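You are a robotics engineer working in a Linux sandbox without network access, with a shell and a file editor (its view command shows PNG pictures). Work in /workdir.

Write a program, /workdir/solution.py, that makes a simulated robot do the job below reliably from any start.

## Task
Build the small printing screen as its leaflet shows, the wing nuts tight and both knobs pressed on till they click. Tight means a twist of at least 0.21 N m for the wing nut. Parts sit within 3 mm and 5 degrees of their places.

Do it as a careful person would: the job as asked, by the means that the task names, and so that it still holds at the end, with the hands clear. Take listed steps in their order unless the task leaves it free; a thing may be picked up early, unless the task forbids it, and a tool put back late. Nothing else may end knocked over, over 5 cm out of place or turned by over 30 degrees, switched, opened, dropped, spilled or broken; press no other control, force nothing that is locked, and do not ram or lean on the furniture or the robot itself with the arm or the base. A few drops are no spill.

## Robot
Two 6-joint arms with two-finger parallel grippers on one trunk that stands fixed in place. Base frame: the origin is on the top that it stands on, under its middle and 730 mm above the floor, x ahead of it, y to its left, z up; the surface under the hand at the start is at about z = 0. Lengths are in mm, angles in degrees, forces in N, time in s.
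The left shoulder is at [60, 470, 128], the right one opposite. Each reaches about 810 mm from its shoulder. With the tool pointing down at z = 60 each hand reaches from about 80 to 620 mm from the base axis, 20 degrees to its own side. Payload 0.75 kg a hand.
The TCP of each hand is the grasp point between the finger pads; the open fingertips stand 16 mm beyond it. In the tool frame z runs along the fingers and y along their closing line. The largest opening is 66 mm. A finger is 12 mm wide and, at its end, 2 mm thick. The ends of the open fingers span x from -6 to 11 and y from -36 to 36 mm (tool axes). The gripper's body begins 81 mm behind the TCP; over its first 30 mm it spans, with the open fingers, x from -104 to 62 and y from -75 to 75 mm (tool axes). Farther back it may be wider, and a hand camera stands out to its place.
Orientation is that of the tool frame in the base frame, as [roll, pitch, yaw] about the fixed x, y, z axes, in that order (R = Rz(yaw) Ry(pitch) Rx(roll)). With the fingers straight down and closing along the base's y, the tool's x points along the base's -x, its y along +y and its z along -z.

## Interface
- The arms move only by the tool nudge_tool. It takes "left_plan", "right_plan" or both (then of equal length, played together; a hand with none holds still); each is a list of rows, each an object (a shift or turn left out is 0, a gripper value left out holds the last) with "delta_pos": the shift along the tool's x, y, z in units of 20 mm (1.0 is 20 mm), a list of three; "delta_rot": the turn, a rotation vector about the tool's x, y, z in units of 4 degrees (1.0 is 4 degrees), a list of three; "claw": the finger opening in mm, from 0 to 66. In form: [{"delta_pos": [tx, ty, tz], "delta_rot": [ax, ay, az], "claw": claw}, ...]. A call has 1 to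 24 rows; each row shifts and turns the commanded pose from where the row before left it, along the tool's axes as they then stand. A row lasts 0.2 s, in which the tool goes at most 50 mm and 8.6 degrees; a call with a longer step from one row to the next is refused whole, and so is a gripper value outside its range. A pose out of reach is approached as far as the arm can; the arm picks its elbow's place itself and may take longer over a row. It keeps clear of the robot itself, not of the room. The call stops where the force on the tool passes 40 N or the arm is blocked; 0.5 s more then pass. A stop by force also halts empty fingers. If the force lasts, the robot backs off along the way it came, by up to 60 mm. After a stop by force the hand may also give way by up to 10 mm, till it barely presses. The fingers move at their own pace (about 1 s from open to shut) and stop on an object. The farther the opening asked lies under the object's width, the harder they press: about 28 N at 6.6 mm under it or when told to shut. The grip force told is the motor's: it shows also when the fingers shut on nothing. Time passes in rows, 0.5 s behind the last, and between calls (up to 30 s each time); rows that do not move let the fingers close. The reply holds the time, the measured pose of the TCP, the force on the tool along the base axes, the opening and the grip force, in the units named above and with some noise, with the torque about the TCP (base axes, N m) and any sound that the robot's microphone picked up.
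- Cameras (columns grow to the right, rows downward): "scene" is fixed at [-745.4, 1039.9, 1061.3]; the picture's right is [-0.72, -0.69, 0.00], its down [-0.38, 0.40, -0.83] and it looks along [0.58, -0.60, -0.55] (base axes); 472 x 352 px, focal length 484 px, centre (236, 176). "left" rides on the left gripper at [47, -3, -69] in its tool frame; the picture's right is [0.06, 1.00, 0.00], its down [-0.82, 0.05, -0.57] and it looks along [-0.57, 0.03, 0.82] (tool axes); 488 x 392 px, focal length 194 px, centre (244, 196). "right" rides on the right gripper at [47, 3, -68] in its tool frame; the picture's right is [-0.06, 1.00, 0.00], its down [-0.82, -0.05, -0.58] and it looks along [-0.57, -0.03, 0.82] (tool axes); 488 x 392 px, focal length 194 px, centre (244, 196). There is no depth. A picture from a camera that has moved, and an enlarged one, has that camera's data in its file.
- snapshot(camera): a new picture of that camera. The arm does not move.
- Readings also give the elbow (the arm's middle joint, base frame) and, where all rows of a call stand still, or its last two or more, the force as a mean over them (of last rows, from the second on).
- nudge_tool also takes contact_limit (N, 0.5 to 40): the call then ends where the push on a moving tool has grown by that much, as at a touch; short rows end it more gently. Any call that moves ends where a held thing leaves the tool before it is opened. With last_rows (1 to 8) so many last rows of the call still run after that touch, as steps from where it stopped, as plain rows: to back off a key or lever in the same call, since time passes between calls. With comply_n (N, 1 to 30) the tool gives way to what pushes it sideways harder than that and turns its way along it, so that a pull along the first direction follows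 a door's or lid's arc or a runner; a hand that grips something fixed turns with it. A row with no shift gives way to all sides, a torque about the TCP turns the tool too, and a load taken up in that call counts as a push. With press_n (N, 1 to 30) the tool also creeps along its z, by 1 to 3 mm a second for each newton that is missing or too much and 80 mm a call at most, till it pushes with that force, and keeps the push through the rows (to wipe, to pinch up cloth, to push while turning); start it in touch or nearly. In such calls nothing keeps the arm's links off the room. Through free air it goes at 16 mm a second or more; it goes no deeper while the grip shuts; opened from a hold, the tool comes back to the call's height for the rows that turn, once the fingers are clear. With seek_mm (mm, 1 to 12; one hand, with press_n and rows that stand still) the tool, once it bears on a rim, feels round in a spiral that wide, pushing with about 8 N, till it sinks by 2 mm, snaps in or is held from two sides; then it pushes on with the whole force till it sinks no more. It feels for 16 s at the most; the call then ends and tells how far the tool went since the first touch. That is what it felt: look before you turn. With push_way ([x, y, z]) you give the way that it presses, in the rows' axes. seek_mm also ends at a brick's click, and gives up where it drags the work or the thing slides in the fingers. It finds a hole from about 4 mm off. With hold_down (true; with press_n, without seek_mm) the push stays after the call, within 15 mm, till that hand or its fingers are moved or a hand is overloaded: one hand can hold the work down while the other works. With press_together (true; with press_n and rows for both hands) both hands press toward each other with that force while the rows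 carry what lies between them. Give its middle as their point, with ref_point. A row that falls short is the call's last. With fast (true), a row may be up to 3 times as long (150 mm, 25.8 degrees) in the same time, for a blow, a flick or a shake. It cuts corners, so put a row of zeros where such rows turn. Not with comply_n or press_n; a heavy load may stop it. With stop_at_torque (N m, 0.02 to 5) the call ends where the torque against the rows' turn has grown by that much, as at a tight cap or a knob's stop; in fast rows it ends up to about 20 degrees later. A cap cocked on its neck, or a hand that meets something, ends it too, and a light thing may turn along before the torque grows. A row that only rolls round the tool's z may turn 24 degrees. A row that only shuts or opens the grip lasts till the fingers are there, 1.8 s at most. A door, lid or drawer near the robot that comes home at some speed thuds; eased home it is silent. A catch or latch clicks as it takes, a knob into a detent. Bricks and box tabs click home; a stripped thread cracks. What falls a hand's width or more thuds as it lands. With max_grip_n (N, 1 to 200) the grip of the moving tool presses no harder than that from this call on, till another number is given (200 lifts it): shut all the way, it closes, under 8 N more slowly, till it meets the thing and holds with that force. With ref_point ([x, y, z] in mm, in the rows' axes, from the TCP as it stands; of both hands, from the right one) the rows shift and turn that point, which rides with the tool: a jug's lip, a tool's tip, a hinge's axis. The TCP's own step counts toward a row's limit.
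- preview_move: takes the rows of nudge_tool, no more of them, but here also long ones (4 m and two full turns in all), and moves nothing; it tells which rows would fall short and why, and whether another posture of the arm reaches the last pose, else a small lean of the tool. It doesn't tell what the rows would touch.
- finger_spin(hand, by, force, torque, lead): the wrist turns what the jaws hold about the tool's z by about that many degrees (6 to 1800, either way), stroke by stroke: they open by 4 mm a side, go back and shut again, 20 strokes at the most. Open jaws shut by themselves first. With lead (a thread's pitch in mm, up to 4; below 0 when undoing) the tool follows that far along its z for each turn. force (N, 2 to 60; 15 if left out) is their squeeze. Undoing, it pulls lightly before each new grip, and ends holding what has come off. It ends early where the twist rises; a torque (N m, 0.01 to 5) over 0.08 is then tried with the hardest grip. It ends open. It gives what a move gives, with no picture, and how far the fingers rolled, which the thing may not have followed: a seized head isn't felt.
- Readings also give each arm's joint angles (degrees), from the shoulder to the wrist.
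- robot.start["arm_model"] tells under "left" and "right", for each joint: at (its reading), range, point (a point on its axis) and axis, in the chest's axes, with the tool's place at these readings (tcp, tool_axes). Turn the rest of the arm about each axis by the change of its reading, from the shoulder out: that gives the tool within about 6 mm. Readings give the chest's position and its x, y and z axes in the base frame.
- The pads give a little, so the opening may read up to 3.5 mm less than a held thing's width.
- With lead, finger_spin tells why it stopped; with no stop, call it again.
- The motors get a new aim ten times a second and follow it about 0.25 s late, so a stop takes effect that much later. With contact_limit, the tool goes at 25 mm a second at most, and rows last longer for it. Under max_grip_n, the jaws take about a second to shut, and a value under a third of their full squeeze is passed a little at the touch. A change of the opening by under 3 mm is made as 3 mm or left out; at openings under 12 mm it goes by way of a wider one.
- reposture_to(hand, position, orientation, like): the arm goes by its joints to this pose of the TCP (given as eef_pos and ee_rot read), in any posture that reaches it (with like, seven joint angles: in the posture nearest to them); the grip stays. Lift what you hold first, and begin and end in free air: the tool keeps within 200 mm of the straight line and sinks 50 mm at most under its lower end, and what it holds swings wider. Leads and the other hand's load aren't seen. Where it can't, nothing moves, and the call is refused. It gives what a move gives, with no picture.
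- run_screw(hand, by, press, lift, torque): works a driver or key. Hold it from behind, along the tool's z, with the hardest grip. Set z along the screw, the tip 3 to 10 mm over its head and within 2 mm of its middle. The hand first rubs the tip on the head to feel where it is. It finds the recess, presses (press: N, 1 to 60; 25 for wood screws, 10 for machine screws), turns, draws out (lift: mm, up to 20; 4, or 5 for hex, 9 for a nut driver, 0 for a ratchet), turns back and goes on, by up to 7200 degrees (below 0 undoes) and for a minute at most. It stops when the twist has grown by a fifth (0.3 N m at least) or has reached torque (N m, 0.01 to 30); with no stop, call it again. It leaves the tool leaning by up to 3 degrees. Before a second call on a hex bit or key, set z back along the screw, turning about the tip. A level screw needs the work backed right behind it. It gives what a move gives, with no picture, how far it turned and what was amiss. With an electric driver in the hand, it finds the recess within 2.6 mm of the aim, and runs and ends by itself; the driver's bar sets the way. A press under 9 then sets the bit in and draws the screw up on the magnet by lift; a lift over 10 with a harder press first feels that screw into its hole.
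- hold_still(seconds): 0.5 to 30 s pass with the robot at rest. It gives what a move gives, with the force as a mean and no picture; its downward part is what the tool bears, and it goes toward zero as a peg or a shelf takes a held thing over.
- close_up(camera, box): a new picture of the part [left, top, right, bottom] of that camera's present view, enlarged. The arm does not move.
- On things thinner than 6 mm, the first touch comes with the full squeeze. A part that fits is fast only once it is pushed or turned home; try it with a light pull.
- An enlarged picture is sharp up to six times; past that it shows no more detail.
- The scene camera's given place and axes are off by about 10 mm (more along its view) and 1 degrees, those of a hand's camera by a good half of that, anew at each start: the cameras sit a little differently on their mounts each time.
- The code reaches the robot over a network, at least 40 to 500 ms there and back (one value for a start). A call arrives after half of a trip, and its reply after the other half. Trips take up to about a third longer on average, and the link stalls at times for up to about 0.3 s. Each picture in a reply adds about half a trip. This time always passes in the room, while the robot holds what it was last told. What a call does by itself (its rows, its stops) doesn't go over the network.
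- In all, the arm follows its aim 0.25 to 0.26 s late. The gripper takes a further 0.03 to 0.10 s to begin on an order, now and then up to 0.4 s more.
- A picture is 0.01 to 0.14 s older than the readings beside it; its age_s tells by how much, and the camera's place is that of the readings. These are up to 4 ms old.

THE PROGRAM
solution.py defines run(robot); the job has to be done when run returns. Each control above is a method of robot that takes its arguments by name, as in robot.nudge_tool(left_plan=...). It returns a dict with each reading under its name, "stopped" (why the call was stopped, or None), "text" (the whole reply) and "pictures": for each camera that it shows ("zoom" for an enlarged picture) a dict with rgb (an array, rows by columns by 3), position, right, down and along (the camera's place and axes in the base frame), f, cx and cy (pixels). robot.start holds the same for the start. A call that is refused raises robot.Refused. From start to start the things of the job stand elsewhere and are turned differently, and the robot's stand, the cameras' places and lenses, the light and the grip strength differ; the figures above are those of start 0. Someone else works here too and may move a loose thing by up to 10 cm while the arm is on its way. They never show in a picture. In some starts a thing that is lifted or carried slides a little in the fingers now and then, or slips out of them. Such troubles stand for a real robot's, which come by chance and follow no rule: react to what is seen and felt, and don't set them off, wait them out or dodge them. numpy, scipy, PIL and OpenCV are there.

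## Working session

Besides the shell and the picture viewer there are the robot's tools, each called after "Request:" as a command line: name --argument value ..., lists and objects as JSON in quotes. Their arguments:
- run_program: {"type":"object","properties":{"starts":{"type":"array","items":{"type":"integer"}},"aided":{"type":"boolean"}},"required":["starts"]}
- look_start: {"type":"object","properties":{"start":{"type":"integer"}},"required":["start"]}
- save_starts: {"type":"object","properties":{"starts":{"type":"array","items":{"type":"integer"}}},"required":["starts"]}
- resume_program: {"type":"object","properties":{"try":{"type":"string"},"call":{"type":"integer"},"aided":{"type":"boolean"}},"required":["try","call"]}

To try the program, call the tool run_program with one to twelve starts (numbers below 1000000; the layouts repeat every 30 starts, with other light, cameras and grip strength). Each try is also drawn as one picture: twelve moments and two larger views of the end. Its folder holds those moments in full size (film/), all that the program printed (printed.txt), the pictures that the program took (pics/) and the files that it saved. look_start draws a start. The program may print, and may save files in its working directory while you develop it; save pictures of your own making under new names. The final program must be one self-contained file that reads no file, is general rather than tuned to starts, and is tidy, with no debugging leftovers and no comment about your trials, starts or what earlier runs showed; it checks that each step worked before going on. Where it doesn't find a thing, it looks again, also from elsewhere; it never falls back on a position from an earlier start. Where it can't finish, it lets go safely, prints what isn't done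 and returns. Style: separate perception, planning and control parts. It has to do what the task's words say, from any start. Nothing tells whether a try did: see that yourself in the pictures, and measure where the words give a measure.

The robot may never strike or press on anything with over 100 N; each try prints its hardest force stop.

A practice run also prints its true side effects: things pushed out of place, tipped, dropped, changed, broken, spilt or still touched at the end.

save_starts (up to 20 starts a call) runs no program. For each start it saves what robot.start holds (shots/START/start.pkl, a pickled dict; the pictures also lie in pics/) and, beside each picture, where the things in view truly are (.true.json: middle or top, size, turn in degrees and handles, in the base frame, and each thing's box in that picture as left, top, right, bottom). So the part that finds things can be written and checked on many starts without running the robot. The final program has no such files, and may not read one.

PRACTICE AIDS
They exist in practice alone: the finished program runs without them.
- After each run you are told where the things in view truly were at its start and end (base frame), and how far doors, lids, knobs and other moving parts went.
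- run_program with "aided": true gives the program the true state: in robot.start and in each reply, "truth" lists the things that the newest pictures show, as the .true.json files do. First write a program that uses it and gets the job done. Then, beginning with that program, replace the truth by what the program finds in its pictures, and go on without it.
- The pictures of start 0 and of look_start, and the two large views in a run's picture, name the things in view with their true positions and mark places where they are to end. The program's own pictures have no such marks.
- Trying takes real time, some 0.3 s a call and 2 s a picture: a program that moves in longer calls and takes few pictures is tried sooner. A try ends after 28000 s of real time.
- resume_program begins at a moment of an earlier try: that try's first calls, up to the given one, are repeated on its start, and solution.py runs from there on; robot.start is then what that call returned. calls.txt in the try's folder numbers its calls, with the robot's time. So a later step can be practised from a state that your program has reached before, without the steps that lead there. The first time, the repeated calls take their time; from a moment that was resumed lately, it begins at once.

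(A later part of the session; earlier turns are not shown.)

```bash
cd /workdir
cat > src/g_grips.py <<'E'
# ======================================================================================
# Planning: how to take a part so that it can be put where it belongs
# ======================================================================================

TIP_CORNERS = np.array([(-1.2, 0, 15.3), (8.6, 0, 15.6)])
HAND_SKIN = np.array([(x, y, z) for x in (-104, -60, -20, 20, 62) for y in (-75, -38, 0, 38, 75) for z in (-81, -112)]
                     + [(x, y, -76) for x in (65, 88) for y in (-22, 0, 22)], float)


def finger_skin(opening):
    """Points on the fingers' inner and outer edges."""
    points = []
    for back in (0, 6, 12, 18, 26, 36, 50):
        for x in (-1.2 - 0.36 * back, PAD_MIDDLE, 8.6 + 0.19 * back):
            points += [(x, way * (opening / 2 + y), FINGERTIP - back) for way in (1, -1) for y in (0, 1.6 + 0.47 * back)]
    return np.array(points)


def pinch(point, yaw, lean, low, pad=PAD_MIDDLE):
    """The tool's pose with the point between the pads and the fingers' lowest corner at height `low`."""
    tool = tool_pose(point, yaw, lean) @ shift(x=-pad)
    return tool @ shift(z=(low - apply(tool, TIP_CORNERS)[:, 2].min()) / tool[2, 2])


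class Grip:
    """A way to take a part: the part's pose in the tool's frame, its width there, and the opening before."""

    def __init__(self, part, tool, width, spare, cost, lean=0.0):
        self.held = inverse(tool) @ part.pose
        self.width, self.opening, self.cost, self.lean = width, width + 2 * spare, cost, lean

    def tool_for(self, T):
        return T @ inverse(self.held)


def grips_of(scene, part):
    """All the ways to take a part as it rests now."""
    kind, T = part.kind, part.pose
    floor = scene.floor_under(part.middle, [part])
    leans = (0, 12, -12, 22, -22, 32, 40)
    grips = []
    if kind in BARS:
        width = 28 if abs(T[2, 2]) > 0.7 else 20
        for flip, lean, offset in itertools.product((0, 180), leans, (0, 20, -20, 40, -40)):
            point = apply(T, (offset, 0, 10))
            grips.append(Grip(part, pinch(point, yaw_of(T) + flip, lean, floor + 3.5), width, 6,
                              0.4 * abs(lean) + 0.5 * abs(offset), lean))
    elif abs(T[2, 2]) < 0.5:
        point, width = (apply(T, (0, 0, 13)), 33) if kind is NUT else (apply(T, (0, 0, 22)), 28)
        low = floor + (2.0 if kind is NUT else 6.0)
        for flip, lean in itertools.product((0, 180), leans + (-28,)):
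            grips.append(Grip(part, pinch(point, heading(T[:3, 2]) + flip, lean, low), width, 6, 0.2 * abs(lean), lean))
    elif kind is NUT:
        for flip, lean in itertools.product((90, -90), leans):
            point = apply(T, (0, 0, 13))
            tool = pinch(point, yaw_of(T) + flip, lean, floor + 3.5, 0.0 if lean == 0 else PAD_MIDDLE)
            grips.append(Grip(part, tool, 33, 5, 0.4 * abs(lean), lean))
    else:
        on_rail = kind is WASHER and floor == RAIL_TOP
        point = apply(T, kind.middle if kind is WASHER else (0, 0, 22))
        low = floor - 2.5 if on_rail else floor if kind is WASHER else max(point[2] - 8, floor + 2)
        yaws = yaw_of(scene.rest) + np.array([0, 180]) if on_rail else range(0, 360, 30)
        for yaw, lean in itertools.product(yaws, leans):
            grips.append(Grip(part, pinch(point, yaw, lean, low), kind.size[0], 6, 0.4 * abs(lean), lean))
    return grips


def strain(room, side, tool, rise=45.0):
    """How awkward it is to come down to a pose from `rise` above it; infinite where that can't be done."""
    if not (room.reachable(side, tool, 5) and room.reachable(side, shift(z=rise) @ tool, 5)):
        return np.inf
    q = solve_joints(side, tool)
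    return 0.2 * max(60 - q[2], 0) + 0.03 * abs(q[5]) + 0.03 * abs(q[3]) + 0.3 * max(30 - q[4], 0)


def crowding(tool, opening, blocks):
    """A cost for fingers or hand that come near other things; infinite where they would touch."""
    gap = min(gap_to_blocks(apply(tool, finger_skin(opening)), blocks), gap_to_blocks(apply(tool, HAND_SKIN), blocks) - 2)
    return np.inf if gap < 1 else 2.0 * max(7 - gap, 0)


class Transfer:
    """One arm takes a part with a grip and sets it at a goal."""

    def __init__(self, side, part, grip, goal, cost):
        self.side, self.part, self.grip, self.goal, self.cost = side, part, grip, goal, cost


def usable_grips(scene, room, side, part):
    """The grips that this arm can take, with their costs, the cheapest first."""
    blocks, usable = scene.blocks([part]), []
    for grip in grips_of(scene, part):
        tool = grip.tool_for(part.pose)
        cost = grip.cost + strain(room, side, tool)
        if cost < np.inf:
            usable.append((cost + crowding(tool, grip.opening, blocks), grip))
    return sorted((pair for pair in usable if pair[0] < np.inf), key=lambda pair: pair[0])


def best_transfer(room, side, part, grips, goals):
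    """The cheapest pairing of a grip with one of the (cost, pose) goals, or None."""
    best = None
    for grip_cost, grip in grips:
        for goal_cost, goal in goals:
            cost = grip_cost + goal_cost
            if best is None or cost < best.cost:
                cost += strain(room, side, grip.tool_for(goal))
                if cost < (best.cost if best else np.inf):
                    best = Transfer(side, part, grip, goal, cost)
    return best


def turns_of(kind):
    """The turns about the upright axis that leave a part as good as it was."""
    return [pose(rot_z(yaw)) for yaw in range(0, 360, 180 if kind in BARS else 30)]
E
python3 - <<'E'
s=open('/workdir/src/h_arm.py').read()
s=s.replace('''    def set_grip(self''','''    def dip(self, depth, force=0.0, rows=3):
        """Lowers the tool by the shoulder alone, which keeps it on its line, then presses with this force."""
        goal = self.q.copy()
        goal[1] += depth / -jacobian(self.side, self.q)[2, 1]
        middle, half = self.slack(goal)
        start, end = self.aim, goal + middle + (0, half[1], 0, 0, 0, 0) + self.give(goal, force)
        self.send([start + (end - start) * t for t in np.arange(1, rows + 1) / rows], rest=1)

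    def give(self, q, force):
        """How far the commands must lead the joints for the tool to press down with this force."""
        return -COMPLIANCE * np.degrees(jacobian(self.side, q)[2]) * force / 1000

    def set_grip(self''')
s=s.replace("middle = np.array([0, -0.2, 0, 0, 0, 0]) - load * (0, 0.126, 0.115, 0.7, 0.43, 0)","middle = np.array([0, -0.2, 0, 0, 0, 0]) - load * COMPLIANCE")
s=s.replace("class Blocked(Exception):","COMPLIANCE = np.array([0.126, 0.126, 0.115, 0.7, 0.43, 1.0])\n\n\nclass Blocked(Exception):")
s=s.replace("        self.sounds, self.table_tint = \"\", np.zeros(2)\n","        self.sounds, self.table_tint = \"\", np.zeros(2)\n        self.part, self.held = None, None\n")
open('/workdir/src/h_arm.py','w').write(s)
E
cat > src/i_skills.py <<'E'
# ======================================================================================
# Control: taking, carrying and placing parts
# ======================================================================================

CARRY_HEIGHT = 62.0
PIN_HEIGHT = {LONG_BAR: STUD_TOP - PANEL_TOP, SHORT_BAR: STUD_TOP - PANEL_TOP - 10, WASHER: STUD_TOP - FRAME_TOP,
              NUT: STUD_TOP - FRAME_TOP - WASHER_HEIGHT, KNOB: PEG_HEIGHT}


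class Missed(Exception):
    """A step did not turn out as planned; the part must be looked for and tried again."""


class Hand:
    """The skills of one arm."""

    def __init__(self, arm, scene):
        self.arm, self.scene, self.side, self.room = arm, scene, arm.side, arm.room
        self.part, self.held, self.width = None, None, 0.0

    def lowest_points(self):
        points = finger_skin(self.arm.gap)[:12]
        return points if self.part is None else np.vstack([points, apply(self.held, self.part.kind.corners)])

    def raised(self, tool, height=CARRY_HEIGHT):
        """The pose over this one at which fingers and load are at least this high."""
        return shift(z=max(0, height - apply(tool, self.lowest_points())[:, 2].min())) @ tool

    def travel(self, goal, claw=None):
        """Goes up, over everything, and down to the goal."""
        arm = self.arm
        miss = pose_error(goal, arm.tool)
        if norm(miss[:2]) > 15 or norm(miss[3:]) > 8:
            if self.raised(arm.tool)[2, 3] > arm.tool[2, 3] + 4:
                arm.line(self.raised(arm.tool))
            arm.swing(self.raised(goal), 30.0, claw=claw)
        if norm(pose_error(goal, arm.tool)) > 2.5 or claw is not None and abs(arm.gap - claw) > 2:
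            arm.line(goal, claw=claw)

    def around(self, T, kind, margin=9.0):
        return apply(T, kind.middle + (kind.corners - kind.middle) * (1 + 2 * margin / kind.size))

    def check_pose(self, part):
        """Fits a part's pose anew from where the hand is; tells whether it was there."""
        kind = part.kind
        picture = self.arm.look() if kind in BARS else self.arm.look_closely(self.around(part.pose, kind))
        others = self.scene.blockers([part])
        search = (7, 5, 3, 2, 1.2) if kind in BARS else (6, 4, 2.5, 1.5, 0.8, 0.4)
        starts = [part.pose @ shift(x=x) for x in ((0, -7, 7) if kind in BARS else (0,))]
        fit = best_fit([picture], kind.model, starts, (1, 1, 6, 6, 6, 2), search, others)
        keep('check', picture, (kind.model, fit.pose))
        note('check', kind.name, fit.quality, fit.count, pose_error(fit.pose, part.pose))
        if fit.quality > 0.5:
            part.pose, part.seen_closely = fit.pose, True
        return fit.quality > 0.5

    def take(self, part, grip):
        """Takes a part, after a last look at it from just above."""
        arm = self.arm
        self.travel(shift(z=45) @ grip.tool_for(part.pose), grip.opening)
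        before = part.pose
        if not self.check_pose(part):
            raise Missed("the part is not where it was")
        tool = shift(*(part.middle - apply(before, part.kind.middle))) @ grip.tool_for(before)
        if part.kind in BARS or part.kind is NUT:
            turn = pose(rot_z(pose_error(part.pose, before)[5]))
            tool = shift(*part.middle) @ turn @ shift(*-part.middle) @ tool
        arm.line(shift(z=6) @ tool, 12)
        arm.settle(shift(z=6) @ tool, 1.0, 3.0, 2.0, 2.0, 2)
        arm.line(tool, 4)
        note('at grip', pose_error(tool, arm.tool))
        arm.set_grip(0)
        note('gripped', arm.gap, arm.squeeze, pose_error(tool, arm.tool))
        self.part, self.held, self.width = part, inverse(arm.tool) @ part.pose, arm.gap
        self.held[1, 3] -= apply(self.held, part.kind.middle)[1]
        if not -5 < arm.gap - grip.width < 2.5:
            raise Missed("the fingers did not close on the part")
        arm.line(self.raised(arm.tool))
        self.check_hold()

    def check_hold(self):
        if abs(self.arm.gap - self.width) > 2.5:
            raise Missed("the part slipped out")

    def measure_hold(self, pictures):
        """Fits where the part sits between the fingers."""
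        kind = self.part.kind
        pictures = [picture.relative_to(picture.tool) for picture in pictures]
        fit = fit_model(pictures, kind.model, self.held, (2, 6, 3, 4, 1, 4), (5, 3, 2, 1.2, 0.7, 0.4))
        keep('hold', pictures[-1], (kind.model, fit.pose))
        note('hold', fit.quality, fit.count, pose_error(fit.pose, self.held))
        self.held = fit.pose
        return fit.quality

    def measure_panel(self, pictures, spread=5.0):
        """Fits the panel's pose as this arm sees it from here."""
        scene = self.scene
        blockers = scene.blockers([self.part])
        if self.part:
            blockers.append((self.part.kind.model, self.arm.tool @ self.held, 0.7))
        fit = fit_model(pictures, PANEL, scene.panel, (0.5, 0.5, 3, spread, spread, 2), (5, 3, 2, 1.2, 0.7, 0.4), None, blockers)
        keep('panel', pictures[0], (PANEL, fit.pose))
        note('panel', fit.quality, fit.count, pose_error(fit.pose, scene.panel))
        if fit.quality > 0.5:
            scene.move_panel(fit.pose)
        return fit.quality

    def aim(self, seat):
        """Looks at the held part and its seat together; `seat` is its goal in the panel's frame."""
        kind, arm = self.part.kind, self.arm
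        self.travel(shift(z=PIN_HEIGHT[kind] + 32) @ self.scene.panel @ seat @ inverse(self.held))
        self.check_hold()
        now, goal = arm.tool @ self.held, self.scene.panel @ seat
        if kind in BARS:
            end = (kind.size[0] / 2 - 14) * -np.sign(self.held[0, 0])
            points = [apply(T @ shift(x=end), WASHER.corners * (1.5, 1.5, 10)) for T in (now, goal)]
        else:
            points = [self.around(now, kind, 5), apply(goal, WASHER.corners * (1.2, 1.2, 5))]
        pictures = [arm.look(), arm.look_closely(np.vstack(points))]
        self.measure_hold(pictures)
        self.measure_panel(pictures)

    def height_over(self, seat):
        """How far the held part is above its seat."""
        return pose_error(self.arm.tool @ self.held, self.scene.panel @ seat)[2]

    def line_up(self, seat, clear=3.5):
        """Brings the held part to just above the pins, so that a dip will set it on them."""
        arm = self.arm
        touching = shift(z=PIN_HEIGHT[self.part.kind]) @ self.scene.panel @ seat @ inverse(self.held)
        q = arm.joints(touching)
        q[1] += clear / jacobian(self.side, q)[2, 1]
        ready = arm.calibration.tool(q)
        arm.line(ready, 8)
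        fine = 0.2 if self.part.kind in BARS else 3.0
        worst = arm.settle(ready, 0.45, 1.2, 0.8 if self.part.kind in BARS else 1.5, fine, 8)
        note('lined up', worst, pose_error(ready, arm.tool))

    def let_go(self, spare=6.0):
        arm = self.arm
        self.part.pose = arm.tool @ self.held
        arm.set_grip(min(self.width + 2 + 2 * spare, 66))
        self.part = None
        arm.line(self.raised(arm.tool))
E
cat > dev/t_bar.py <<'E'
def mount_test(job,H,kind,part,seat):
    sc=job.scene; arm=H.arm
    goals=[(0,sc.seat_pose(kind,seat)@t) for t in turns_of(kind)]
    tr=best_transfer(job.room,H.side,part,usable_grips(sc,job.room,H.side,part),goals)
    note('transfer',tr.cost,tr.grip.lean); S=inverse(sc.panel)@tr.goal
    H.take(part,tr.grip); H.aim(S); H.line_up(S)
    def st(t): note(t,pose_error(arm.tool@H.held,sc.panel@S),arm.aim-arm.q-arm.slack(arm.q)[0])
    arm.dip(H.height_over(S)-PIN_HEIGHT[kind]+4); st('dip')
    if H.height_over(S)<PIN_HEIGHT[kind]-2.2:
        arm.line(sc.panel@S@inverse(H.held),5); st('down')
        arm.dip(1.5); st('seated')
    H.let_go(); part.seat=seat; part.pose=sc.panel@S
    H.check_pose(part); H.measure_panel([arm.look()])
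def run(robot):
    job=restored(); sc=job.scene
    L,R=[Hand(job.arms[s],sc) for s in ('left','right')]
    for seat,part in enumerate(sc.loose(LONG_BAR)): mount_test(job,L,LONG_BAR,part,seat)
    job.park(L.arm); checkpoint(job,'long')
    seat=int(np.argmin([sc.seat_pose(SHORT_BAR,k)[1,3] for k in (0,1)]))
    mount_test(job,R,SHORT_BAR,sc.loose(SHORT_BAR)[1],seat); job.park(R.arm); checkpoint(job,'short')
E
python3 dev/build.py runs/020_start0/ck_0148_survey.bin dev/t_bar.py dev/wrap.py
```

```text
resume 020_start0 call 148
```

Request:
resume_program --try "020_start0" --call 148

```text
start 0: the program ran to its end; ended at 265 s after 88 calls; force stops 0; side effects: none; picture: runs/021_start0/film.png
truly, at the start (base frame, mm): stencil panel middle [302.0, 39.0, 15.0], turned -86.0 degrees; long frame bar middle [410.0, 227.0, 10.0], turned 0.0 degrees; short frame bar middle [203.0, -177.0, 16.0], turned 25.0 degrees; long frame bar middle [355.0, 299.0, 10.0], turned 2.0 degrees; short frame bar middle [498.0, -103.0, 16.0], turned 93.0 degrees; washer middle [257.0, 419.0, 18.0], turned -126.0 degrees; washer middle [349.0, 426.0, 18.0], turned -126.0 degrees; washer middle [314.0, 378.0, 18.0], turned -126.0 degrees; lifting knob middle [287.0, -350.0, 15.0], turned 67.0 degrees; lifting knob middle [447.0, -238.0, 15.0], turned -149.0 degrees; wing nut middle [398.0, -145.0, 7.0], turned 154.0 degrees; wing nut middle [415.0, -447.0, 7.0], turned 91.0 degrees; wing nut middle [341.0, -263.0, 7.0], turned -162.0 degrees; washer rest middle [303.0, 422.0, 9.0], turned -126.0 degrees; screen leaflet middle [661.0, 40.0, 133.0], turned -88.0 degrees; can middle [450.0, 568.0, 68.0], turned -90.0 degrees
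truly, at the end (base frame, mm): stencil panel middle [302.0, 38.0, 15.0], turned -86.0 degrees; long frame bar middle [388.0, 45.0, 12.0], turned -86.0 degrees; short frame bar middle [311.0, -77.0, 18.0], turned 4.0 degrees; long frame bar middle [216.0, 32.0, 12.0], turned -86.0 degrees; short frame bar middle [498.0, -103.0, 16.0], turned 93.0 degrees; lifting knob middle [287.0, -350.0, 15.0], turned 67.0 degrees; lifting knob middle [447.0, -238.0, 15.0], turned -149.0 degrees; wing nut middle [398.0, -145.0, 7.0], turned 154.0 degrees; wing nut middle [490.0, -345.0, 7.0], turned 163.0 degrees; wing nut middle [415.0, -447.0, 7.0], turned 91.0 degrees; wing nut middle [341.0, -263.0, 7.0], turned -162.0 degrees; washer rest middle [303.0, 422.0, 9.0], turned -126.0 degrees; can middle [450.0, 568.0, 68.0], turned -90.0 degrees; calico middle [298.0, 623.0, 1.0], its own corners [[214.0, 711.0, 1.0], [209.0, 544.0, 1.0], [376.0, 537.0, 1.0], [382.0, 704.0, 1.0]], 100% lying open; tray middle [460.0, 668.0, 10.0], turned -90.0 degrees
```

```bash
cd /workdir; grep '^#' runs/021*/replies.txt | cut -c1-150; ls runs/021*
```

```text
# transfer 2.03 0
# check long bar 0.97 295 [-1.7  1.  -0.2  0.3 -0.4  0.2]
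# at grip [ 0.4  0.1 -0.8  0.2  0.2 -0. ]
# gripped 27.1 27.4 [ 0.4  0.1 -0.8  0.2  0.2 -0. ]
# hold 0.89 491 [-0.6 -0.3 -0.  -0.3 -0.  -0. ]
# panel 0.83 199 [-0.5  0.5 -0.2 -0.6  0.4 -0.2]
# lined up 0.7 [-0.2  0.1  0.2  0.2  0.5  0.1]
# dip [ 0.8 -0.7 30.4 -0.4 -0.7 -0.1] [ 0.   1.6  0.  -0.   0.   0. ]
# check long bar 0.95 286 [-0.2  1.5  2.3  0.5 -0.2  0.1]
# panel 0.84 196 [-0.4 -0.1 -0.5  0.1  0.3  0.1]
# transfer 1.42 0
# check long bar 0.97 295 [-1.3  0.7  0.6  0.2  0.4 -0.1]
# at grip [-1.   0.9 -1.3  0.2  0.4 -0.1]
# gripped 27.1 28.0 [-0.8  0.8 -0.6  0.1  0.3 -0. ]
# hold 0.88 491 [-0.8 -0.3  0.3 -0.3  0.2  0. ]
# panel 0.93 181 [ 1.5 -1.2  0.3 -0.2 -0.4 -0.2]
# lined up 0.95 [ 0.2 -0.3 -0.6 -0.8  0.  -0.1]
# dip [ 0.3 -0.3 29.7  0.8 -0.1  0.1] [ 0.   1.3  0.4 -0.1 -0.2  0. ]
# check long bar 0.95 287 [-1.4  0.8  1.6  0.2  0.1  0.2]
# panel 0.92 187 [-0.1 -0.1 -0.4  0.3 -0.2  0.2]
# transfer 2.77 0
# check short bar 0.89 313 [-1.1 -1.1 -0.4  0.2 -0.2  0. ]
# at grip [-0.5 -0.4 -0.7 -0.3 -0.  -0. ]
# gripped 27.0 28.1 [-0.5 -0.3 -0.2 -0.2 -0.  -0.1]
# hold 0.82 581 [ 0.1  0.2  0.6  0.4 -0.1  0. ]
# panel 0.92 172 [-0.6  0.2  0.8  0.3 -0.2  0.1]
# lined up 0.86 [ 0.   0.4  0.7 -0.3  0.2 -0.2]
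# dip [-1.2 -1.3 14.2 -0.1  0.1  0.1] [-0.   0.9 -0.2 -0.1  0.  -0.1]
# down [-0.9 -1.1  1.6 -0.1  0.1  0. ] [ 0.   1.   0.3 -0.2 -0.5  0.2]
# seated [-0.9 -0.9  1.6 -0.1  0.1  0. ] [-0.   1.  -0.   0.   0.1 -0. ]
# check short bar 0.85 316 [-0.8 -0.6  2.1  0.3  0.  -0. ]
# panel 0.91 179 [ 0.  -0.4 -0.2  0.2 -0.  -0.1]
calls.pkl
calls.txt
ck_0203_long.bin
ck_0236_short.bin
film
film.png
k_0152_check.jpg
k_0152_check.pkl
k_0161_hold.jpg
k_0161_hold.pkl
k_0161_panel.jpg
k_0161_panel.pkl
k_0173_check.jpg
k_0173_check.pkl
k_0174_panel.jpg
k_0174_panel.pkl
k_0178_check.jpg
k_0178_check.pkl
k_0189_hold.jpg
k_0189_hold.pkl
k_0189_panel.jpg
k_0189_panel.pkl
k_0198_check.jpg
k_0198_check.pkl
k_0199_panel.jpg
k_0199_panel.pkl
k_0207_check.jpg
k_0207_check.pkl
k_0219_hold.jpg
k_0219_hold.pkl
k_0219_panel.jpg
k_0219_panel.pkl
k_0231_check.jpg
k_0231_check.pkl
k_0232_panel.jpg
k_0232_panel.pkl
pics
printed.txt
replies.txt
solution.py
```

```bash
cd /workdir; python3 - <<'E'
import sys,glob
sys.path.insert(0,'dev')
from dv import *
a=cv2.imread('runs/007_start0/pics/027_zoom.png')[320:392,280:402]; b=cv2.imread('runs/007_start0/pics/019_zoom.png')[60:132,290:412]; c=cv2.imread('runs/007_start0/pics/019_zoom.png')[245:343,160:282]
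ims=[cv2.resize((255*(x/255.)**.7).astype(np.uint8),None,fx=4,fy=4,interpolation=cv2.INTER_CUBIC) for x in (a,b,c)]
ims+=[cv2.imread(f) for f in ['runs/021_start0/k_0161_hold.jpg','runs/021_start0/k_0161_panel.jpg','runs/021_start0/k_0219_hold.jpg']]
sheet(ims,3)
E
```

```text
(no output)
```

View /workdir/pics/m.png

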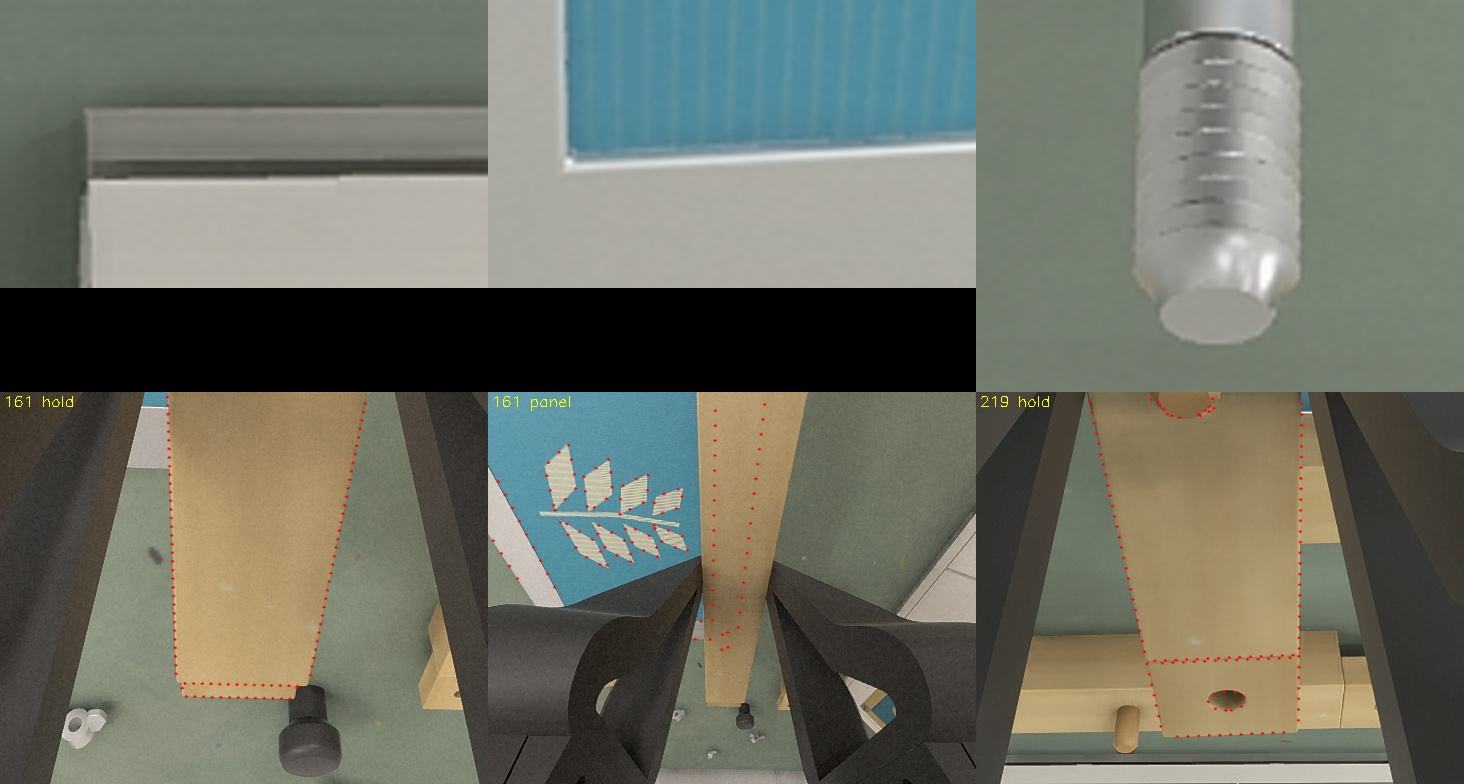

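```bash
cd /workdir; cat > dev/t_views.py <<'E'
def run(robot):
    job=restored(); sc=job.scene; out=[]
    for s,arm in job.arms.items():
        for k,view in enumerate(panel_views(job.room,s,sc.panel[:3,3],4)):
            arm.swing(view,rest=1); group=[]
            for x,y in STUDS:
                X=apply(sc.panel,np.array([(x*a,y*b,z) for a in (0,1.2) for b in (0,1.25) for z in (0,32)]))
                if not arm.look.__self__.tool is None:
                    d=arm.enlarged(X,arm.tool@arm.calibration.mount()); p=arm.picture_of(d); group.append((d,p.camera,p.tool,arm.gap))
            out.append(group)
        job.park(arm)
    _pk.dump((out,sc.panel,[(p.kind.name,p.pose,p.seat) for p in sc.parts]),open('views.pkl','wb'))
E
python3 dev/build.py runs/020_start0/ck_0148_survey.bin dev/t_views.py dev/wrap.py
```

```text
resume 020_start0 call 148
```

Request:
resume_program --try "020_start0" --call 148

```text
start 0: the program ran to its end; ended at 228 s after 62 calls; force stops 0; side effects: none; picture: runs/022_start0/film.png
truly, at the start (base frame, mm): stencil panel middle [302.0, 39.0, 15.0], turned -86.0 degrees; long frame bar middle [410.0, 227.0, 10.0], turned 0.0 degrees; short frame bar middle [203.0, -177.0, 16.0], turned 25.0 degrees; long frame bar middle [355.0, 299.0, 10.0], turned 2.0 degrees; short frame bar middle [498.0, -103.0, 16.0], turned 93.0 degrees; washer middle [257.0, 419.0, 18.0], turned -126.0 degrees; washer middle [349.0, 426.0, 18.0], turned -126.0 degrees; washer middle [314.0, 378.0, 18.0], turned -126.0 degrees; lifting knob middle [287.0, -350.0, 15.0], turned 67.0 degrees; lifting knob middle [447.0, -238.0, 15.0], turned -149.0 degrees; wing nut middle [398.0, -145.0, 7.0], turned 154.0 degrees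; wing nut middle [415.0, -447.0, 7.0], turned 91.0 degrees; wing nut middle [341.0, -263.0, 7.0], turned -162.0 degrees; washer rest middle [303.0, 422.0, 9.0], turned -126.0 degrees; screen leaflet middle [661.0, 40.0, 133.0], turned -88.0 degrees; can middle [450.0, 568.0, 68.0], turned -90.0 degrees
truly, at the end (base frame, mm): stencil panel middle [302.0, 39.0, 15.0], turned -86.0 degrees; long frame bar middle [410.0, 227.0, 10.0], turned 0.0 degrees; short frame bar middle [203.0, -177.0, 16.0], turned 25.0 degrees; long frame bar middle [355.0, 299.0, 10.0], turned 2.0 degrees; short frame bar middle [498.0, -103.0, 16.0], turned 93.0 degrees; washer middle [292.0, 467.0, 18.0], turned -126.0 degrees; washer middle [257.0, 419.0, 18.0], turned -126.0 degrees; washer middle [349.0, 426.0, 18.0], turned -126.0 degrees; washer middle [314.0, 378.0, 18.0], turned -126.0 degrees; lifting knob middle [287.0, -350.0, 15.0], turned 67.0 degrees; lifting knob middle [447.0, -238.0, 15.0], turned -149.0 degrees; wing nut middle [398.0, -145.0, 7.0], turned 154.0 degrees; wing nut middle [490.0, -345.0, 7.0], turned 163.0 degrees; wing nut middle [415.0, -447.0, 7.0], turned 91.0 degrees; wing nut middle [341.0, -263.0, 7.0], turned -162.0 degrees; glue can nozzle middle [450.0, 568.0, 147.0], slid to -0.0 (shut 0.0, open 3.0)
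truly, parts that move: glue can nozzle slides from 0 (shut) to 3 (open) mm: -0 at the start, -0 to -0 on the way, -0 at the end
```

```bash
cd /workdir; python3 dev/build.py runs/021_start0/ck_0236_short.bin dev/t_views.py dev/wrap.py; head -3 runs/021_start0/calls.txt; tail -1 runs/021_start0/calls.txt
```

```text
resume 021_start0 call 236
1 0.8 s reposture_to
2 0.9 s preview_move
3 3.1 s nudge_tool
236 264.8 s nudge_tool
```

Request:
resume_program --try "021_start0" --call 236

```text
start 0: the program ran to its end; ended at 329 s after 62 calls; force stops 0; side effects: none; picture: runs/023_start0/film.png
truly, at the start (base frame, mm): stencil panel middle [302.0, 39.0, 15.0], turned -86.0 degrees; long frame bar middle [410.0, 227.0, 10.0], turned 0.0 degrees; short frame bar middle [203.0, -177.0, 16.0], turned 25.0 degrees; long frame bar middle [355.0, 299.0, 10.0], turned 2.0 degrees; short frame bar middle [498.0, -103.0, 16.0], turned 93.0 degrees; washer middle [257.0, 419.0, 18.0], turned -126.0 degrees; washer middle [349.0, 426.0, 18.0], turned -126.0 degrees; washer middle [314.0, 378.0, 18.0], turned -126.0 degrees; lifting knob middle [287.0, -350.0, 15.0], turned 67.0 degrees; lifting knob middle [447.0, -238.0, 15.0], turned -149.0 degrees; wing nut middle [398.0, -145.0, 7.0], turned 154.0 degrees; wing nut middle [415.0, -447.0, 7.0], turned 91.0 degrees; wing nut middle [341.0, -263.0, 7.0], turned -162.0 degrees; washer rest middle [303.0, 422.0, 9.0], turned -126.0 degrees; screen leaflet middle [661.0, 40.0, 133.0], turned -88.0 degrees; can middle [450.0, 568.0, 68.0], turned -90.0 degrees
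truly, at the end (base frame, mm): stencil panel middle [302.0, 38.0, 15.0], turned -86.0 degrees; long frame bar middle [388.0, 45.0, 12.0], turned -86.0 degrees; short frame bar middle [311.0, -77.0, 18.0], turned 4.0 degrees; long frame bar middle [216.0, 32.0, 12.0], turned -86.0 degrees; short frame bar middle [498.0, -103.0, 16.0], turned 93.0 degrees; washer middle [292.0, 467.0, 18.0], turned -126.0 degrees; washer middle [257.0, 419.0, 18.0], turned -126.0 degrees; washer middle [349.0, 426.0, 18.0], turned -126.0 degrees; washer middle [314.0, 378.0, 18.0], turned -126.0 degrees; lifting knob middle [287.0, -350.0, 15.0], turned 67.0 degrees; lifting knob middle [447.0, -238.0, 15.0], turned -149.0 degrees; wing nut middle [398.0, -145.0, 7.0], turned 154.0 degrees; wing nut middle [490.0, -345.0, 7.0], turned 163.0 degrees; wing nut middle [415.0, -447.0, 7.0], turned 91.0 degrees; wing nut middle [341.0, -263.0, 7.0], turned -162.0 degrees; glue can nozzle middle [450.0, 568.0, 147.0], slid to -0.0 (shut 0.0, open 3.0)
truly, parts that move: glue can nozzle slides from 0 (shut) to 3 (open) mm: -0 at the start, -0 to -0 on the way, -0 at the end
```

```bash
cd /workdir; cat > dev/bundle.py <<'E'
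import sys; sys.path.insert(0,'/workdir/dev')
from dv import *
def groups(run):
    out,panel,parts=pickle.load(open(f'/workdir/runs/{run}/views.pkl','rb'))
    return [[Picture(d,cam,finger_blockers(tool,gap)) for d,cam,tool,gap in g] for g in out],panel,parts
def bundle(G,panel,features,x0,steps=(2,1.2,.8,.5,.4,.4),blockers=(),prior=3.):
    """features(x) -> list of (model, pose in panel frame); shapes keep their topology so that samples can be moved."""
    x=np.array(x0,float); poses=[panel.copy() for g in G]; n=len(x)
    for dist in steps:
        F=features(x); dF=[features(x+np.eye(n)[k]*.02) for k in range(n)]
        H=np.zeros((n+6*len(G),)*2); g=np.zeros(len(H)); res=[]
        for gi,(pics,P) in enumerate(zip(G,poses)):
            for p in pics:
                for fi,(m,T) in enumerate(F):
                    W=P@T; bl=[(mm,P@TT,.4) for k,(mm,TT) in enumerate(F) if k!=fi]
                    X,al,w=edge_samples(p,m,W,bl,300)
                    if len(X)<6: continue
                    Xw=apply(W,X); Y=apply(inverse(p.camera),Xw); sc=p.f/np.median(Y[:,2]); reach=max(2,dist*sc)
                    e,nrm,c=match_edges(p,Xw,al@W[:3,:3].T,reach); r=((e-p.project(Xw))*nrm).sum(1)
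                    pull=(np.c_[nrm,-(nrm*Y[:,:2]).sum(1)/Y[:,2]]*(p.f/Y[:,2:]))@p.camera[:3,:3].T
                    J=np.zeros((len(X),len(H))); J[:,n+6*gi:n+6*gi+6]=np.c_[np.radians(np.cross(Xw-P[:3,3],pull)),pull]
                    for k in range(n):
                        m2,T2=dF[k][fi]; Xm=X
                        if m2 is not m:
                            out=lambda mm:(mm.a+mm.b)/2+unit(mm.n1+mm.n2)*mm.rounding[:,None]
                            A,B=out(m),out(m2); near=np.linalg.norm(X[:,None]-A[None],axis=2).argmin(1)
                            j=np.linalg.norm(A[near][:,None]-B[None],axis=2).argmin(1); d=B[j]-A[near]; d[np.linalg.norm(d,axis=1)>.2]=0; Xm=X+d
                        J[:,k]=((apply(P@T2,Xm)-Xw)*pull).sum(1)/.02
                    ww=w*c/(1+(r/max(reach/3,.5))**2)**2
                    H+=J.T@(J*ww[:,None]); g+=J.T@(ww*r); res.append((fi,(ww*r*r).sum(),ww.sum(),w.sum()))
        H+=np.eye(len(H))/prior**2; s=np.linalg.solve(H,g); x+=s[:n]
        poses=[pose(rot_of(v[:3])@P[:3,:3],P[:3,3]+v[3:]) for P,v in zip(poses,s[n:].reshape(-1,6))]
    res=np.array(res); print('rms',[(round(float(np.sqrt(res[res[:,0]==k,1].sum()/res[res[:,0]==k,2].sum())),2),round(float(res[res[:,0]==k,2].sum()/res[res[:,0]==k,3].sum()),2)) for k in range(len(F))])
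    return x,np.sqrt(np.diag(np.linalg.inv(H)))[:n]*.5,poses
if __name__=='__main__':
    G,panel,parts=groups('022_start0'); I=np.eye(4)
    studs=Model([stud_model(a,b) for a,b in STUDS])
    def feats(x):
        leaves=[Line(flat(np.array(l)*(m,1)*(1+x[0]/100,1+x[1]/100)+x[2:4],x[4])) for l in LEAVES for m in (1,-1)]
        return [(studs,I),(Model(leaves),I),(Model([Line(flat(rectangle(x[5],x[6]),x[7]))]),I),(Model([box(x[8],x[9],x[10],x[11],crease=0)]),I)]
    x,s,poses=bundle(G,panel,feats,[0,0,0,0,1.5,102,72,1.5,130,100,0,1.5]); print(x,s)
    for P in poses: print(pose_error(P,panel))
E
python3 dev/bundle.py
```

```text
rms [(0.34, 0.45), (nan, nan), (nan, nan), (0.1, 0.96)]
[  0.     0.     0.     0.     1.5  102.    72.     1.5  129.9   99.87   0.7    1.49] [1.5  1.5  1.5  1.5  1.5  1.5  1.5  1.5  0.02 0.01 0.09 0.04]
[-0.12  0.33  0.98 -0.14  0.03 -0.03]
[ 0.04 -0.69  0.8  -0.23  0.09 -0.09]
[ 0.11  0.05  0.56 -0.07 -0.28  0.08]
[-0.   -0.24  0.57 -0.11 -0.29  0.06]
[-0.1  -0.46  1.    0.04 -0.06  0.1 ]
[ 0.33 -0.38  0.9  -0.18 -0.31 -0.06]
[ 0.3  -0.4   0.75 -0.23 -0.15  0.02]
[ 0.32 -0.38  1.   -0.18 -0.25 -0.08]/workdir/dev/bundle.py:33: RuntimeWarning: invalid value encountered in scalar divide
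  res=np.array(res); print('rms',[(round(float(np.sqrt(res[res[:,0]==k,1].sum()/res[res[:,0]==k,2].sum())),2),round(float(res[res[:,0]==k,2].sum()/res[res[:,0]==k,3].sum()),2)) for k in range(len(F))])
```

```bash
cd /workdir; sed -i "s/for k,(mm,TT) in enumerate(F) if k!=fi\]/for k,(mm,TT) in enumerate(F) if k!=fi and not getattr(mm,'thin',0)]/" dev/bundle.py; python3 - <<'E'
s=open('/workdir/dev/bundle.py').read()
s=s.replace("        return [(studs,I),(Model(leaves),I),(Model([Line(flat(rectangle(x[5],x[6]),x[7]))]),I),(Model([box(x[8],x[9],x[10],x[11],crease=0)]),I)]",
"        b=Model([box(x[8],x[9],x[10],x[11],crease=0)]); b.thin=1\n        return [(studs,I),(Model(leaves),I),(Model([Line(flat(rectangle(x[5],x[6]),x[7]))]),I),(b,I)]")
s=s.replace("    for P in poses: print(pose_error(P,panel))","""    F=feats(x); ims=[draw(p,[(m,P@T) for m,T in F],1) for g,P in list(zip(G,poses))[::3] for p in g[:2]]; sheet(ims,3)""")
open('/workdir/dev/bundle.py','w').write(s)
E
python3 dev/bundle.py
```

```text
rms [(0.35, 0.45), (0.28, 0.68), (0.19, 0.84), (0.37, 0.51)]
[ -0.82  -0.57   0.16   0.11   0.59 102.08  72.07   1.19 130.1   99.89   1.27   1.66] [0.03 0.02 0.01 0.01 0.03 0.01 0.01 0.03 0.02 0.01 0.03 0.06]
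```

View /workdir/pics/m.png

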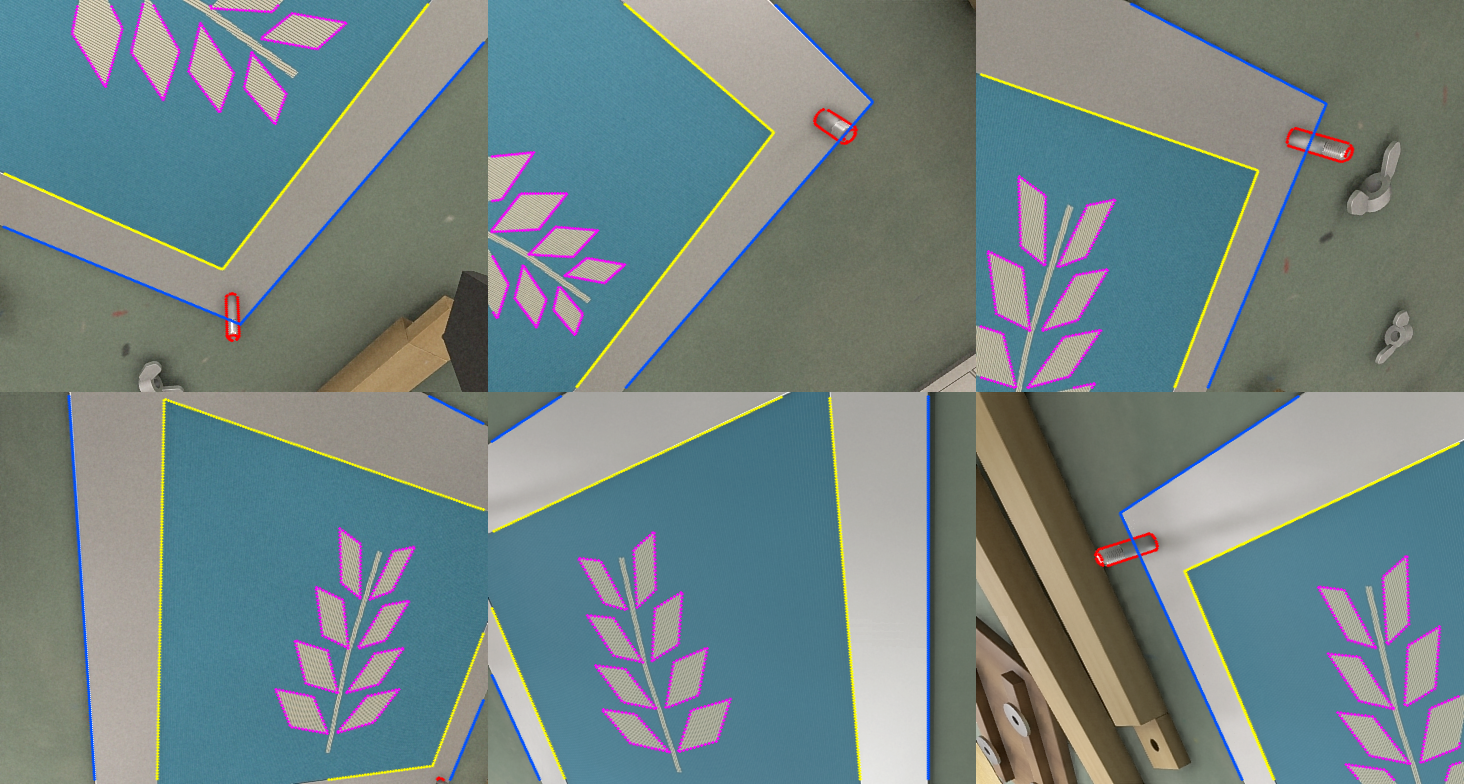

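```bash
cd /workdir; cat > dev/bundle2.py <<'E'
from bundle import *
G,panel,parts=groups('022_start0'); I=np.eye(4)
studs=Model([stud_model(a,b) for a,b in STUDS]); b=Model([box(130,100,0,1.5,crease=0)]); b.thin=1
def feats(x):
    leaves=[Line(flat(l*(m,1),x[32])) for l in x[:32].reshape(4,4,2) for m in (1,-1)]
    return [(studs,I),(Model(leaves),I),(Model([Line(flat(rectangle(102,72),x[33]))]),I),(b,I)]
x,s,poses=bundle(G,panel,feats,np.r_[np.ravel(LEAVES),.6,1.2],(1.5,1,.6,.4,.4)); print(np.round(x[:32].reshape(4,4,2),1).tolist(),x[32:])
leaves=Model([Line(flat(l*(m,1),x[32])) for l in x[:32].reshape(4,4,2) for m in (1,-1)]+[Line(flat(rectangle(102,72),x[33]))])
def bar(half,low,peg,r,hole,lap,w,h,hl,lh):
    P=[box(half-lap,w,0,h,r,crease=.4)]
    for xx in (14-half,half-14):
        P+=[box(hl,w,*((0,lh) if not low else (lh,h)),r,xx,crease=.4),Line(circle(hole,lh if not low else h,xx),weight=3)]
    if peg: P.append(turned([(4,h),(4,31),(3,32)],sides=24,crease=.3))
    return Model(P)
G2,panel2,parts2=groups('023_start0')
seated=[inverse(panel2)@T for n,T,s in parts2 if s is not None]; seated=[flat_pose(*np.round(T[:2,3]/2)*2,np.round(yaw_of(T)/90)*90,0) for T in seated]
seated=[flat_pose(0,86*np.sign(T[1,3]),0) for T in seated[:2]]+[flat_pose(116*np.sign(seated[2][0,3]),0,90)]
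def feats2(x):
    L=bar(130,0,0,abs(x[0]),x[1],x[2],x[3],x[4],x[5],x[6]); S=bar(100,10,1,abs(x[0]),x[1],x[2],x[3],x[4],x[5],x[6])
    return [(studs,I),(leaves,I)]+[(m,T@flat_pose(*x[7+4*k:11+4*k])) for k,(m,T) in enumerate(zip((L,L,S),seated))]
x,s,poses=bundle(G2,panel2,feats2,[1,3.6,28.3,14,20,14,10]+[0,0,0,1.5]*3,(2,1.5,1,.6,.4,.4)); print(x[:7],x[7:].reshape(3,4),s[:7])
F=feats2(x); sheet([draw(p,[(m,P@T) for m,T in F[2:]],1) for g,P in list(zip(G2,poses))[::3] for p in g[:2]],3)
E
cd dev; time python3 bundle2.py
```

```text
rms [(0.4, 0.39), (0.15, 0.9), (0.26, 0.71), (0.19, 0.79)]
[[[3.3, -42.2], [30.3, -37.1], [43.5, -17.7], [19.2, -21.5]], [[3.3, -19.2], [25.8, -14.3], [36.9, 5.1], [16.2, 1.2]], [[3.4, 3.5], [21.2, 8.4], [30.3, 27.9], [13.3, 24.2]], [[3.3, 26.2], [16.5, 31.2], [23.6, 50.7], [10.5, 47.0]]] [1.05 1.77]
rms [(0.34, 0.49), (0.16, 0.89), (0.2, 0.81), (0.35, 0.54), (0.29, 0.62)]
[ 0.52  3.82 28.88 14.03 20.94 14.07 10.75] [[-0.24 -0.08  0.05  0.54]
 [-0.05 -0.03  0.16  1.18]
 [ 0.2   0.22  0.06  0.82]] [0.1  0.01 0.03 0.03 0.06 0.03 0.06]
real	1m33.340s
user	2m14.049s
sys	0m7.696s
```

```bash
cd /workdir; python3 - <<'E'
s=open('src/b_models.py').read()
s=s.replace("PANEL_TOP, STUD_TOP = 1.5, 30.0","PANEL_TOP, PRINT_TOP, STUD_TOP = 2.0, 1.2, 30.2")
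i=s.index("LEAVES = "); j=s.index("def stud_model")
s=s[:i]+'''LEAVES = [[(3.3, -42.2), (30.3, -37.1), (43.5, -17.7), (19.2, -21.5)],
          [(3.3, -19.2), (25.8, -14.3), (36.9, 5.1), (16.2, 1.2)],
          [(3.4, 3.5), (21.2, 8.4), (30.3, 27.9), (13.3, 24.2)],
          [(3.3, 26.2), (16.5, 31.2), (23.6, 50.7), (10.5, 47.0)]]


'''+s[j:]
s=s.replace("(mirror, 1), PANEL_TOP)) for leaf","(mirror, 1), PRINT_TOP)) for leaf")
s=s.replace("return Model([box(130, 100, 0, PANEL_TOP, crease=0, weight=0.3), Line(flat(rectangle(102, 72), PANEL_TOP))]\n                 + leaves + [stud_model(x, y) for x, y in STUDS])",
"outlines = [Line(flat(rectangle(130, 100), PANEL_TOP), weight=0.4), Line(flat(rectangle(102, 72), PANEL_TOP - 0.1))]\n    return Model(outlines + leaves + [stud_model(x, y) for x, y in STUDS])")
i=s.index("def bar_model"); j=s.index("    if peg:")
s=s[:i]+'''def bar_model(half, low, peg):
    """A bar whose lapped ends keep the ten millimetres above `low`."""
    pieces = [box(half - 28.9, 14, 0, BAR_HEIGHT, 0.5, crease=0.4)]
    for way in (1, -1):
        pieces += [box(14.45, 14, low, low + 10, 0.5, way * (half - 14.45), crease=0.4),
                   Line(circle(3.8, low + 10, way * (half - 14)), weight=3),
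                   Line(circle(3.8, low, way * (half - 14)), (0, 0, -1), 3)]
'''+s[j:]
open('src/b_models.py','w').write(s)
E
python3 dev/build.py runs/020_start0/ck_0148_survey.bin dev/t_bar.py dev/wrap.py
```

```text
resume 020_start0 call 148
```

Request:
resume_program --try "020_start0" --call 148

```text
start 0: the program ran to its end; ended at 268 s after 90 calls; force stops 0; side effects: none; picture: runs/024_start0/film.png
truly, at the start (base frame, mm): stencil panel middle [302.0, 39.0, 15.0], turned -86.0 degrees; long frame bar middle [410.0, 227.0, 10.0], turned 0.0 degrees; short frame bar middle [203.0, -177.0, 16.0], turned 25.0 degrees; long frame bar middle [355.0, 299.0, 10.0], turned 2.0 degrees; short frame bar middle [498.0, -103.0, 16.0], turned 93.0 degrees; washer middle [257.0, 419.0, 18.0], turned -126.0 degrees; washer middle [349.0, 426.0, 18.0], turned -126.0 degrees; washer middle [314.0, 378.0, 18.0], turned -126.0 degrees; lifting knob middle [287.0, -350.0, 15.0], turned 67.0 degrees; lifting knob middle [447.0, -238.0, 15.0], turned -149.0 degrees; wing nut middle [398.0, -145.0, 7.0], turned 154.0 degrees; wing nut middle [415.0, -447.0, 7.0], turned 91.0 degrees; wing nut middle [341.0, -263.0, 7.0], turned -162.0 degrees; washer rest middle [303.0, 422.0, 9.0], turned -126.0 degrees; screen leaflet middle [661.0, 40.0, 133.0], turned -88.0 degrees; can middle [450.0, 568.0, 68.0], turned -90.0 degrees
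truly, at the end (base frame, mm): stencil panel middle [303.0, 38.0, 15.0], turned -86.0 degrees; long frame bar middle [389.0, 44.0, 12.0], turned -86.0 degrees; short frame bar middle [311.0, -78.0, 24.0], turned 4.0 degrees; long frame bar middle [217.0, 32.0, 12.0], turned -86.0 degrees; short frame bar middle [498.0, -103.0, 16.0], turned 93.0 degrees; lifting knob middle [287.0, -350.0, 15.0], turned 67.0 degrees; lifting knob middle [447.0, -238.0, 15.0], turned -149.0 degrees; wing nut middle [398.0, -145.0, 7.0], turned 154.0 degrees; wing nut middle [490.0, -345.0, 7.0], turned 163.0 degrees; wing nut middle [415.0, -447.0, 7.0], turned 91.0 degrees; wing nut middle [341.0, -263.0, 7.0], turned -162.0 degrees; washer rest middle [303.0, 422.0, 9.0], turned -126.0 degrees; can middle [450.0, 568.0, 68.0], turned -90.0 degrees; calico middle [298.0, 623.0, 1.0], its own corners [[214.0, 711.0, 1.0], [209.0, 544.0, 1.0], [376.0, 537.0, 1.0], [382.0, 704.0, 1.0]], 100% lying open; tray middle [460.0, 668.0, 10.0], turned -90.0 degrees
truly, parts that move: glue can nozzle slides from 0 (shut) to 3 (open) mm: -0 at the start, -0 to -0 on the way, -0 at the end
```

```bash
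cd /workdir; grep '^#' runs/024*/replies.txt | grep -v -e transfer -e 'grip' | cut -c1-150; ls runs/024*/*.bin
```

```text
# check long bar 0.98 293 [-0.3  1.1 -0.3  0.1 -0.4  0.2]
# hold 0.89 488 [-0.4 -0.3  0.3 -0.6  0.  -0.1]
# panel 0.95 196 [-0.3  0.5  0.4 -0.1  0.4 -0.1]
# lined up 0.91 [-0.3 -0.  -1.1  0.2  0.5  0.1]
# dip [ 0.5  0.7 24.1  0.3 -0.4  0. ] [ 0.   1.  -0.  -0.2  0.1  0.1]
# down [ 0.2  0.   0.7  0.1 -0.1 -0.1] [ 0.2  0.8  0.5 -0.3 -0.4  0.1]
# seated [ 0.2 -0.   0.4  0.1 -0.1 -0.1] [0.  1.1 0.  0.  0.  0. ]
# check long bar 0.94 293 [ 0.9  0.1  0.4 -0.  -0.  -0.1]
# panel 0.94 195 [ 0.4  0.6 -0.2  0.1  0.   0. ]
# check long bar 0.96 292 [ 0.3  0.7 -0.1  0.3  0.7 -0. ]
# hold 0.88 486 [ 0.3 -0.3  0.2 -0.3 -0.2 -0. ]
# panel 0.94 201 [ 0.4 -1.3 -0.4 -0.3 -0.1 -0.2]
# lined up 0.93 [-0.1 -0.2  0.4 -0.7  0.1 -0. ]
# dip [ 0.4  0.5 26.6  0.9 -0.1 -0. ] [ 0.   1.1  0.1 -0.1 -0.1 -0. ]
# check long bar 0.96 293 [-0.1 -0.2  0.6  0.1  0.   0.4]
# panel 0.92 181 [-0.  -0.2  0.1  0.3  0.2  0.2]
# check short bar 0.88 313 [-0.8 -1.3 -1.1  0.3 -0.3  0. ]
# hold 0.79 598 [-0.4  0.3  0.3  0.  -0.1  0.2]
# panel 0.96 174 [-0.4 -0.3  1.1  0.1 -0.5  0.2]
# lined up 0.91 [-0.1  0.3  1.1 -0.6  0.2  0.1]
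# dip [-0.8 -0.8 15.5  0.6 -0.  -0. ] [-0.   1.1 -0.3 -0.1  0.2  0.1]
# down [-1.4 -1.7  5.2  0.1  0.  -0.1] [ 0.2  1.6 -0.1 -0.3 -0.6  0.1]
# seated [-1.4 -1.7  5.2  0.1 -0.  -0.1] [-0.  1.  0. -0.  0. -0.]
# check short bar 0.85 317 [-2.9 -1.3  6.4 -0.1  2.8 -0. ]
# panel 0.95 169 [-0.3 -0.6 -0.1  0.1 -0.  -0.1]
runs/024_start0/ck_0204_long.bin
runs/024_start0/ck_0238_short.bin
```

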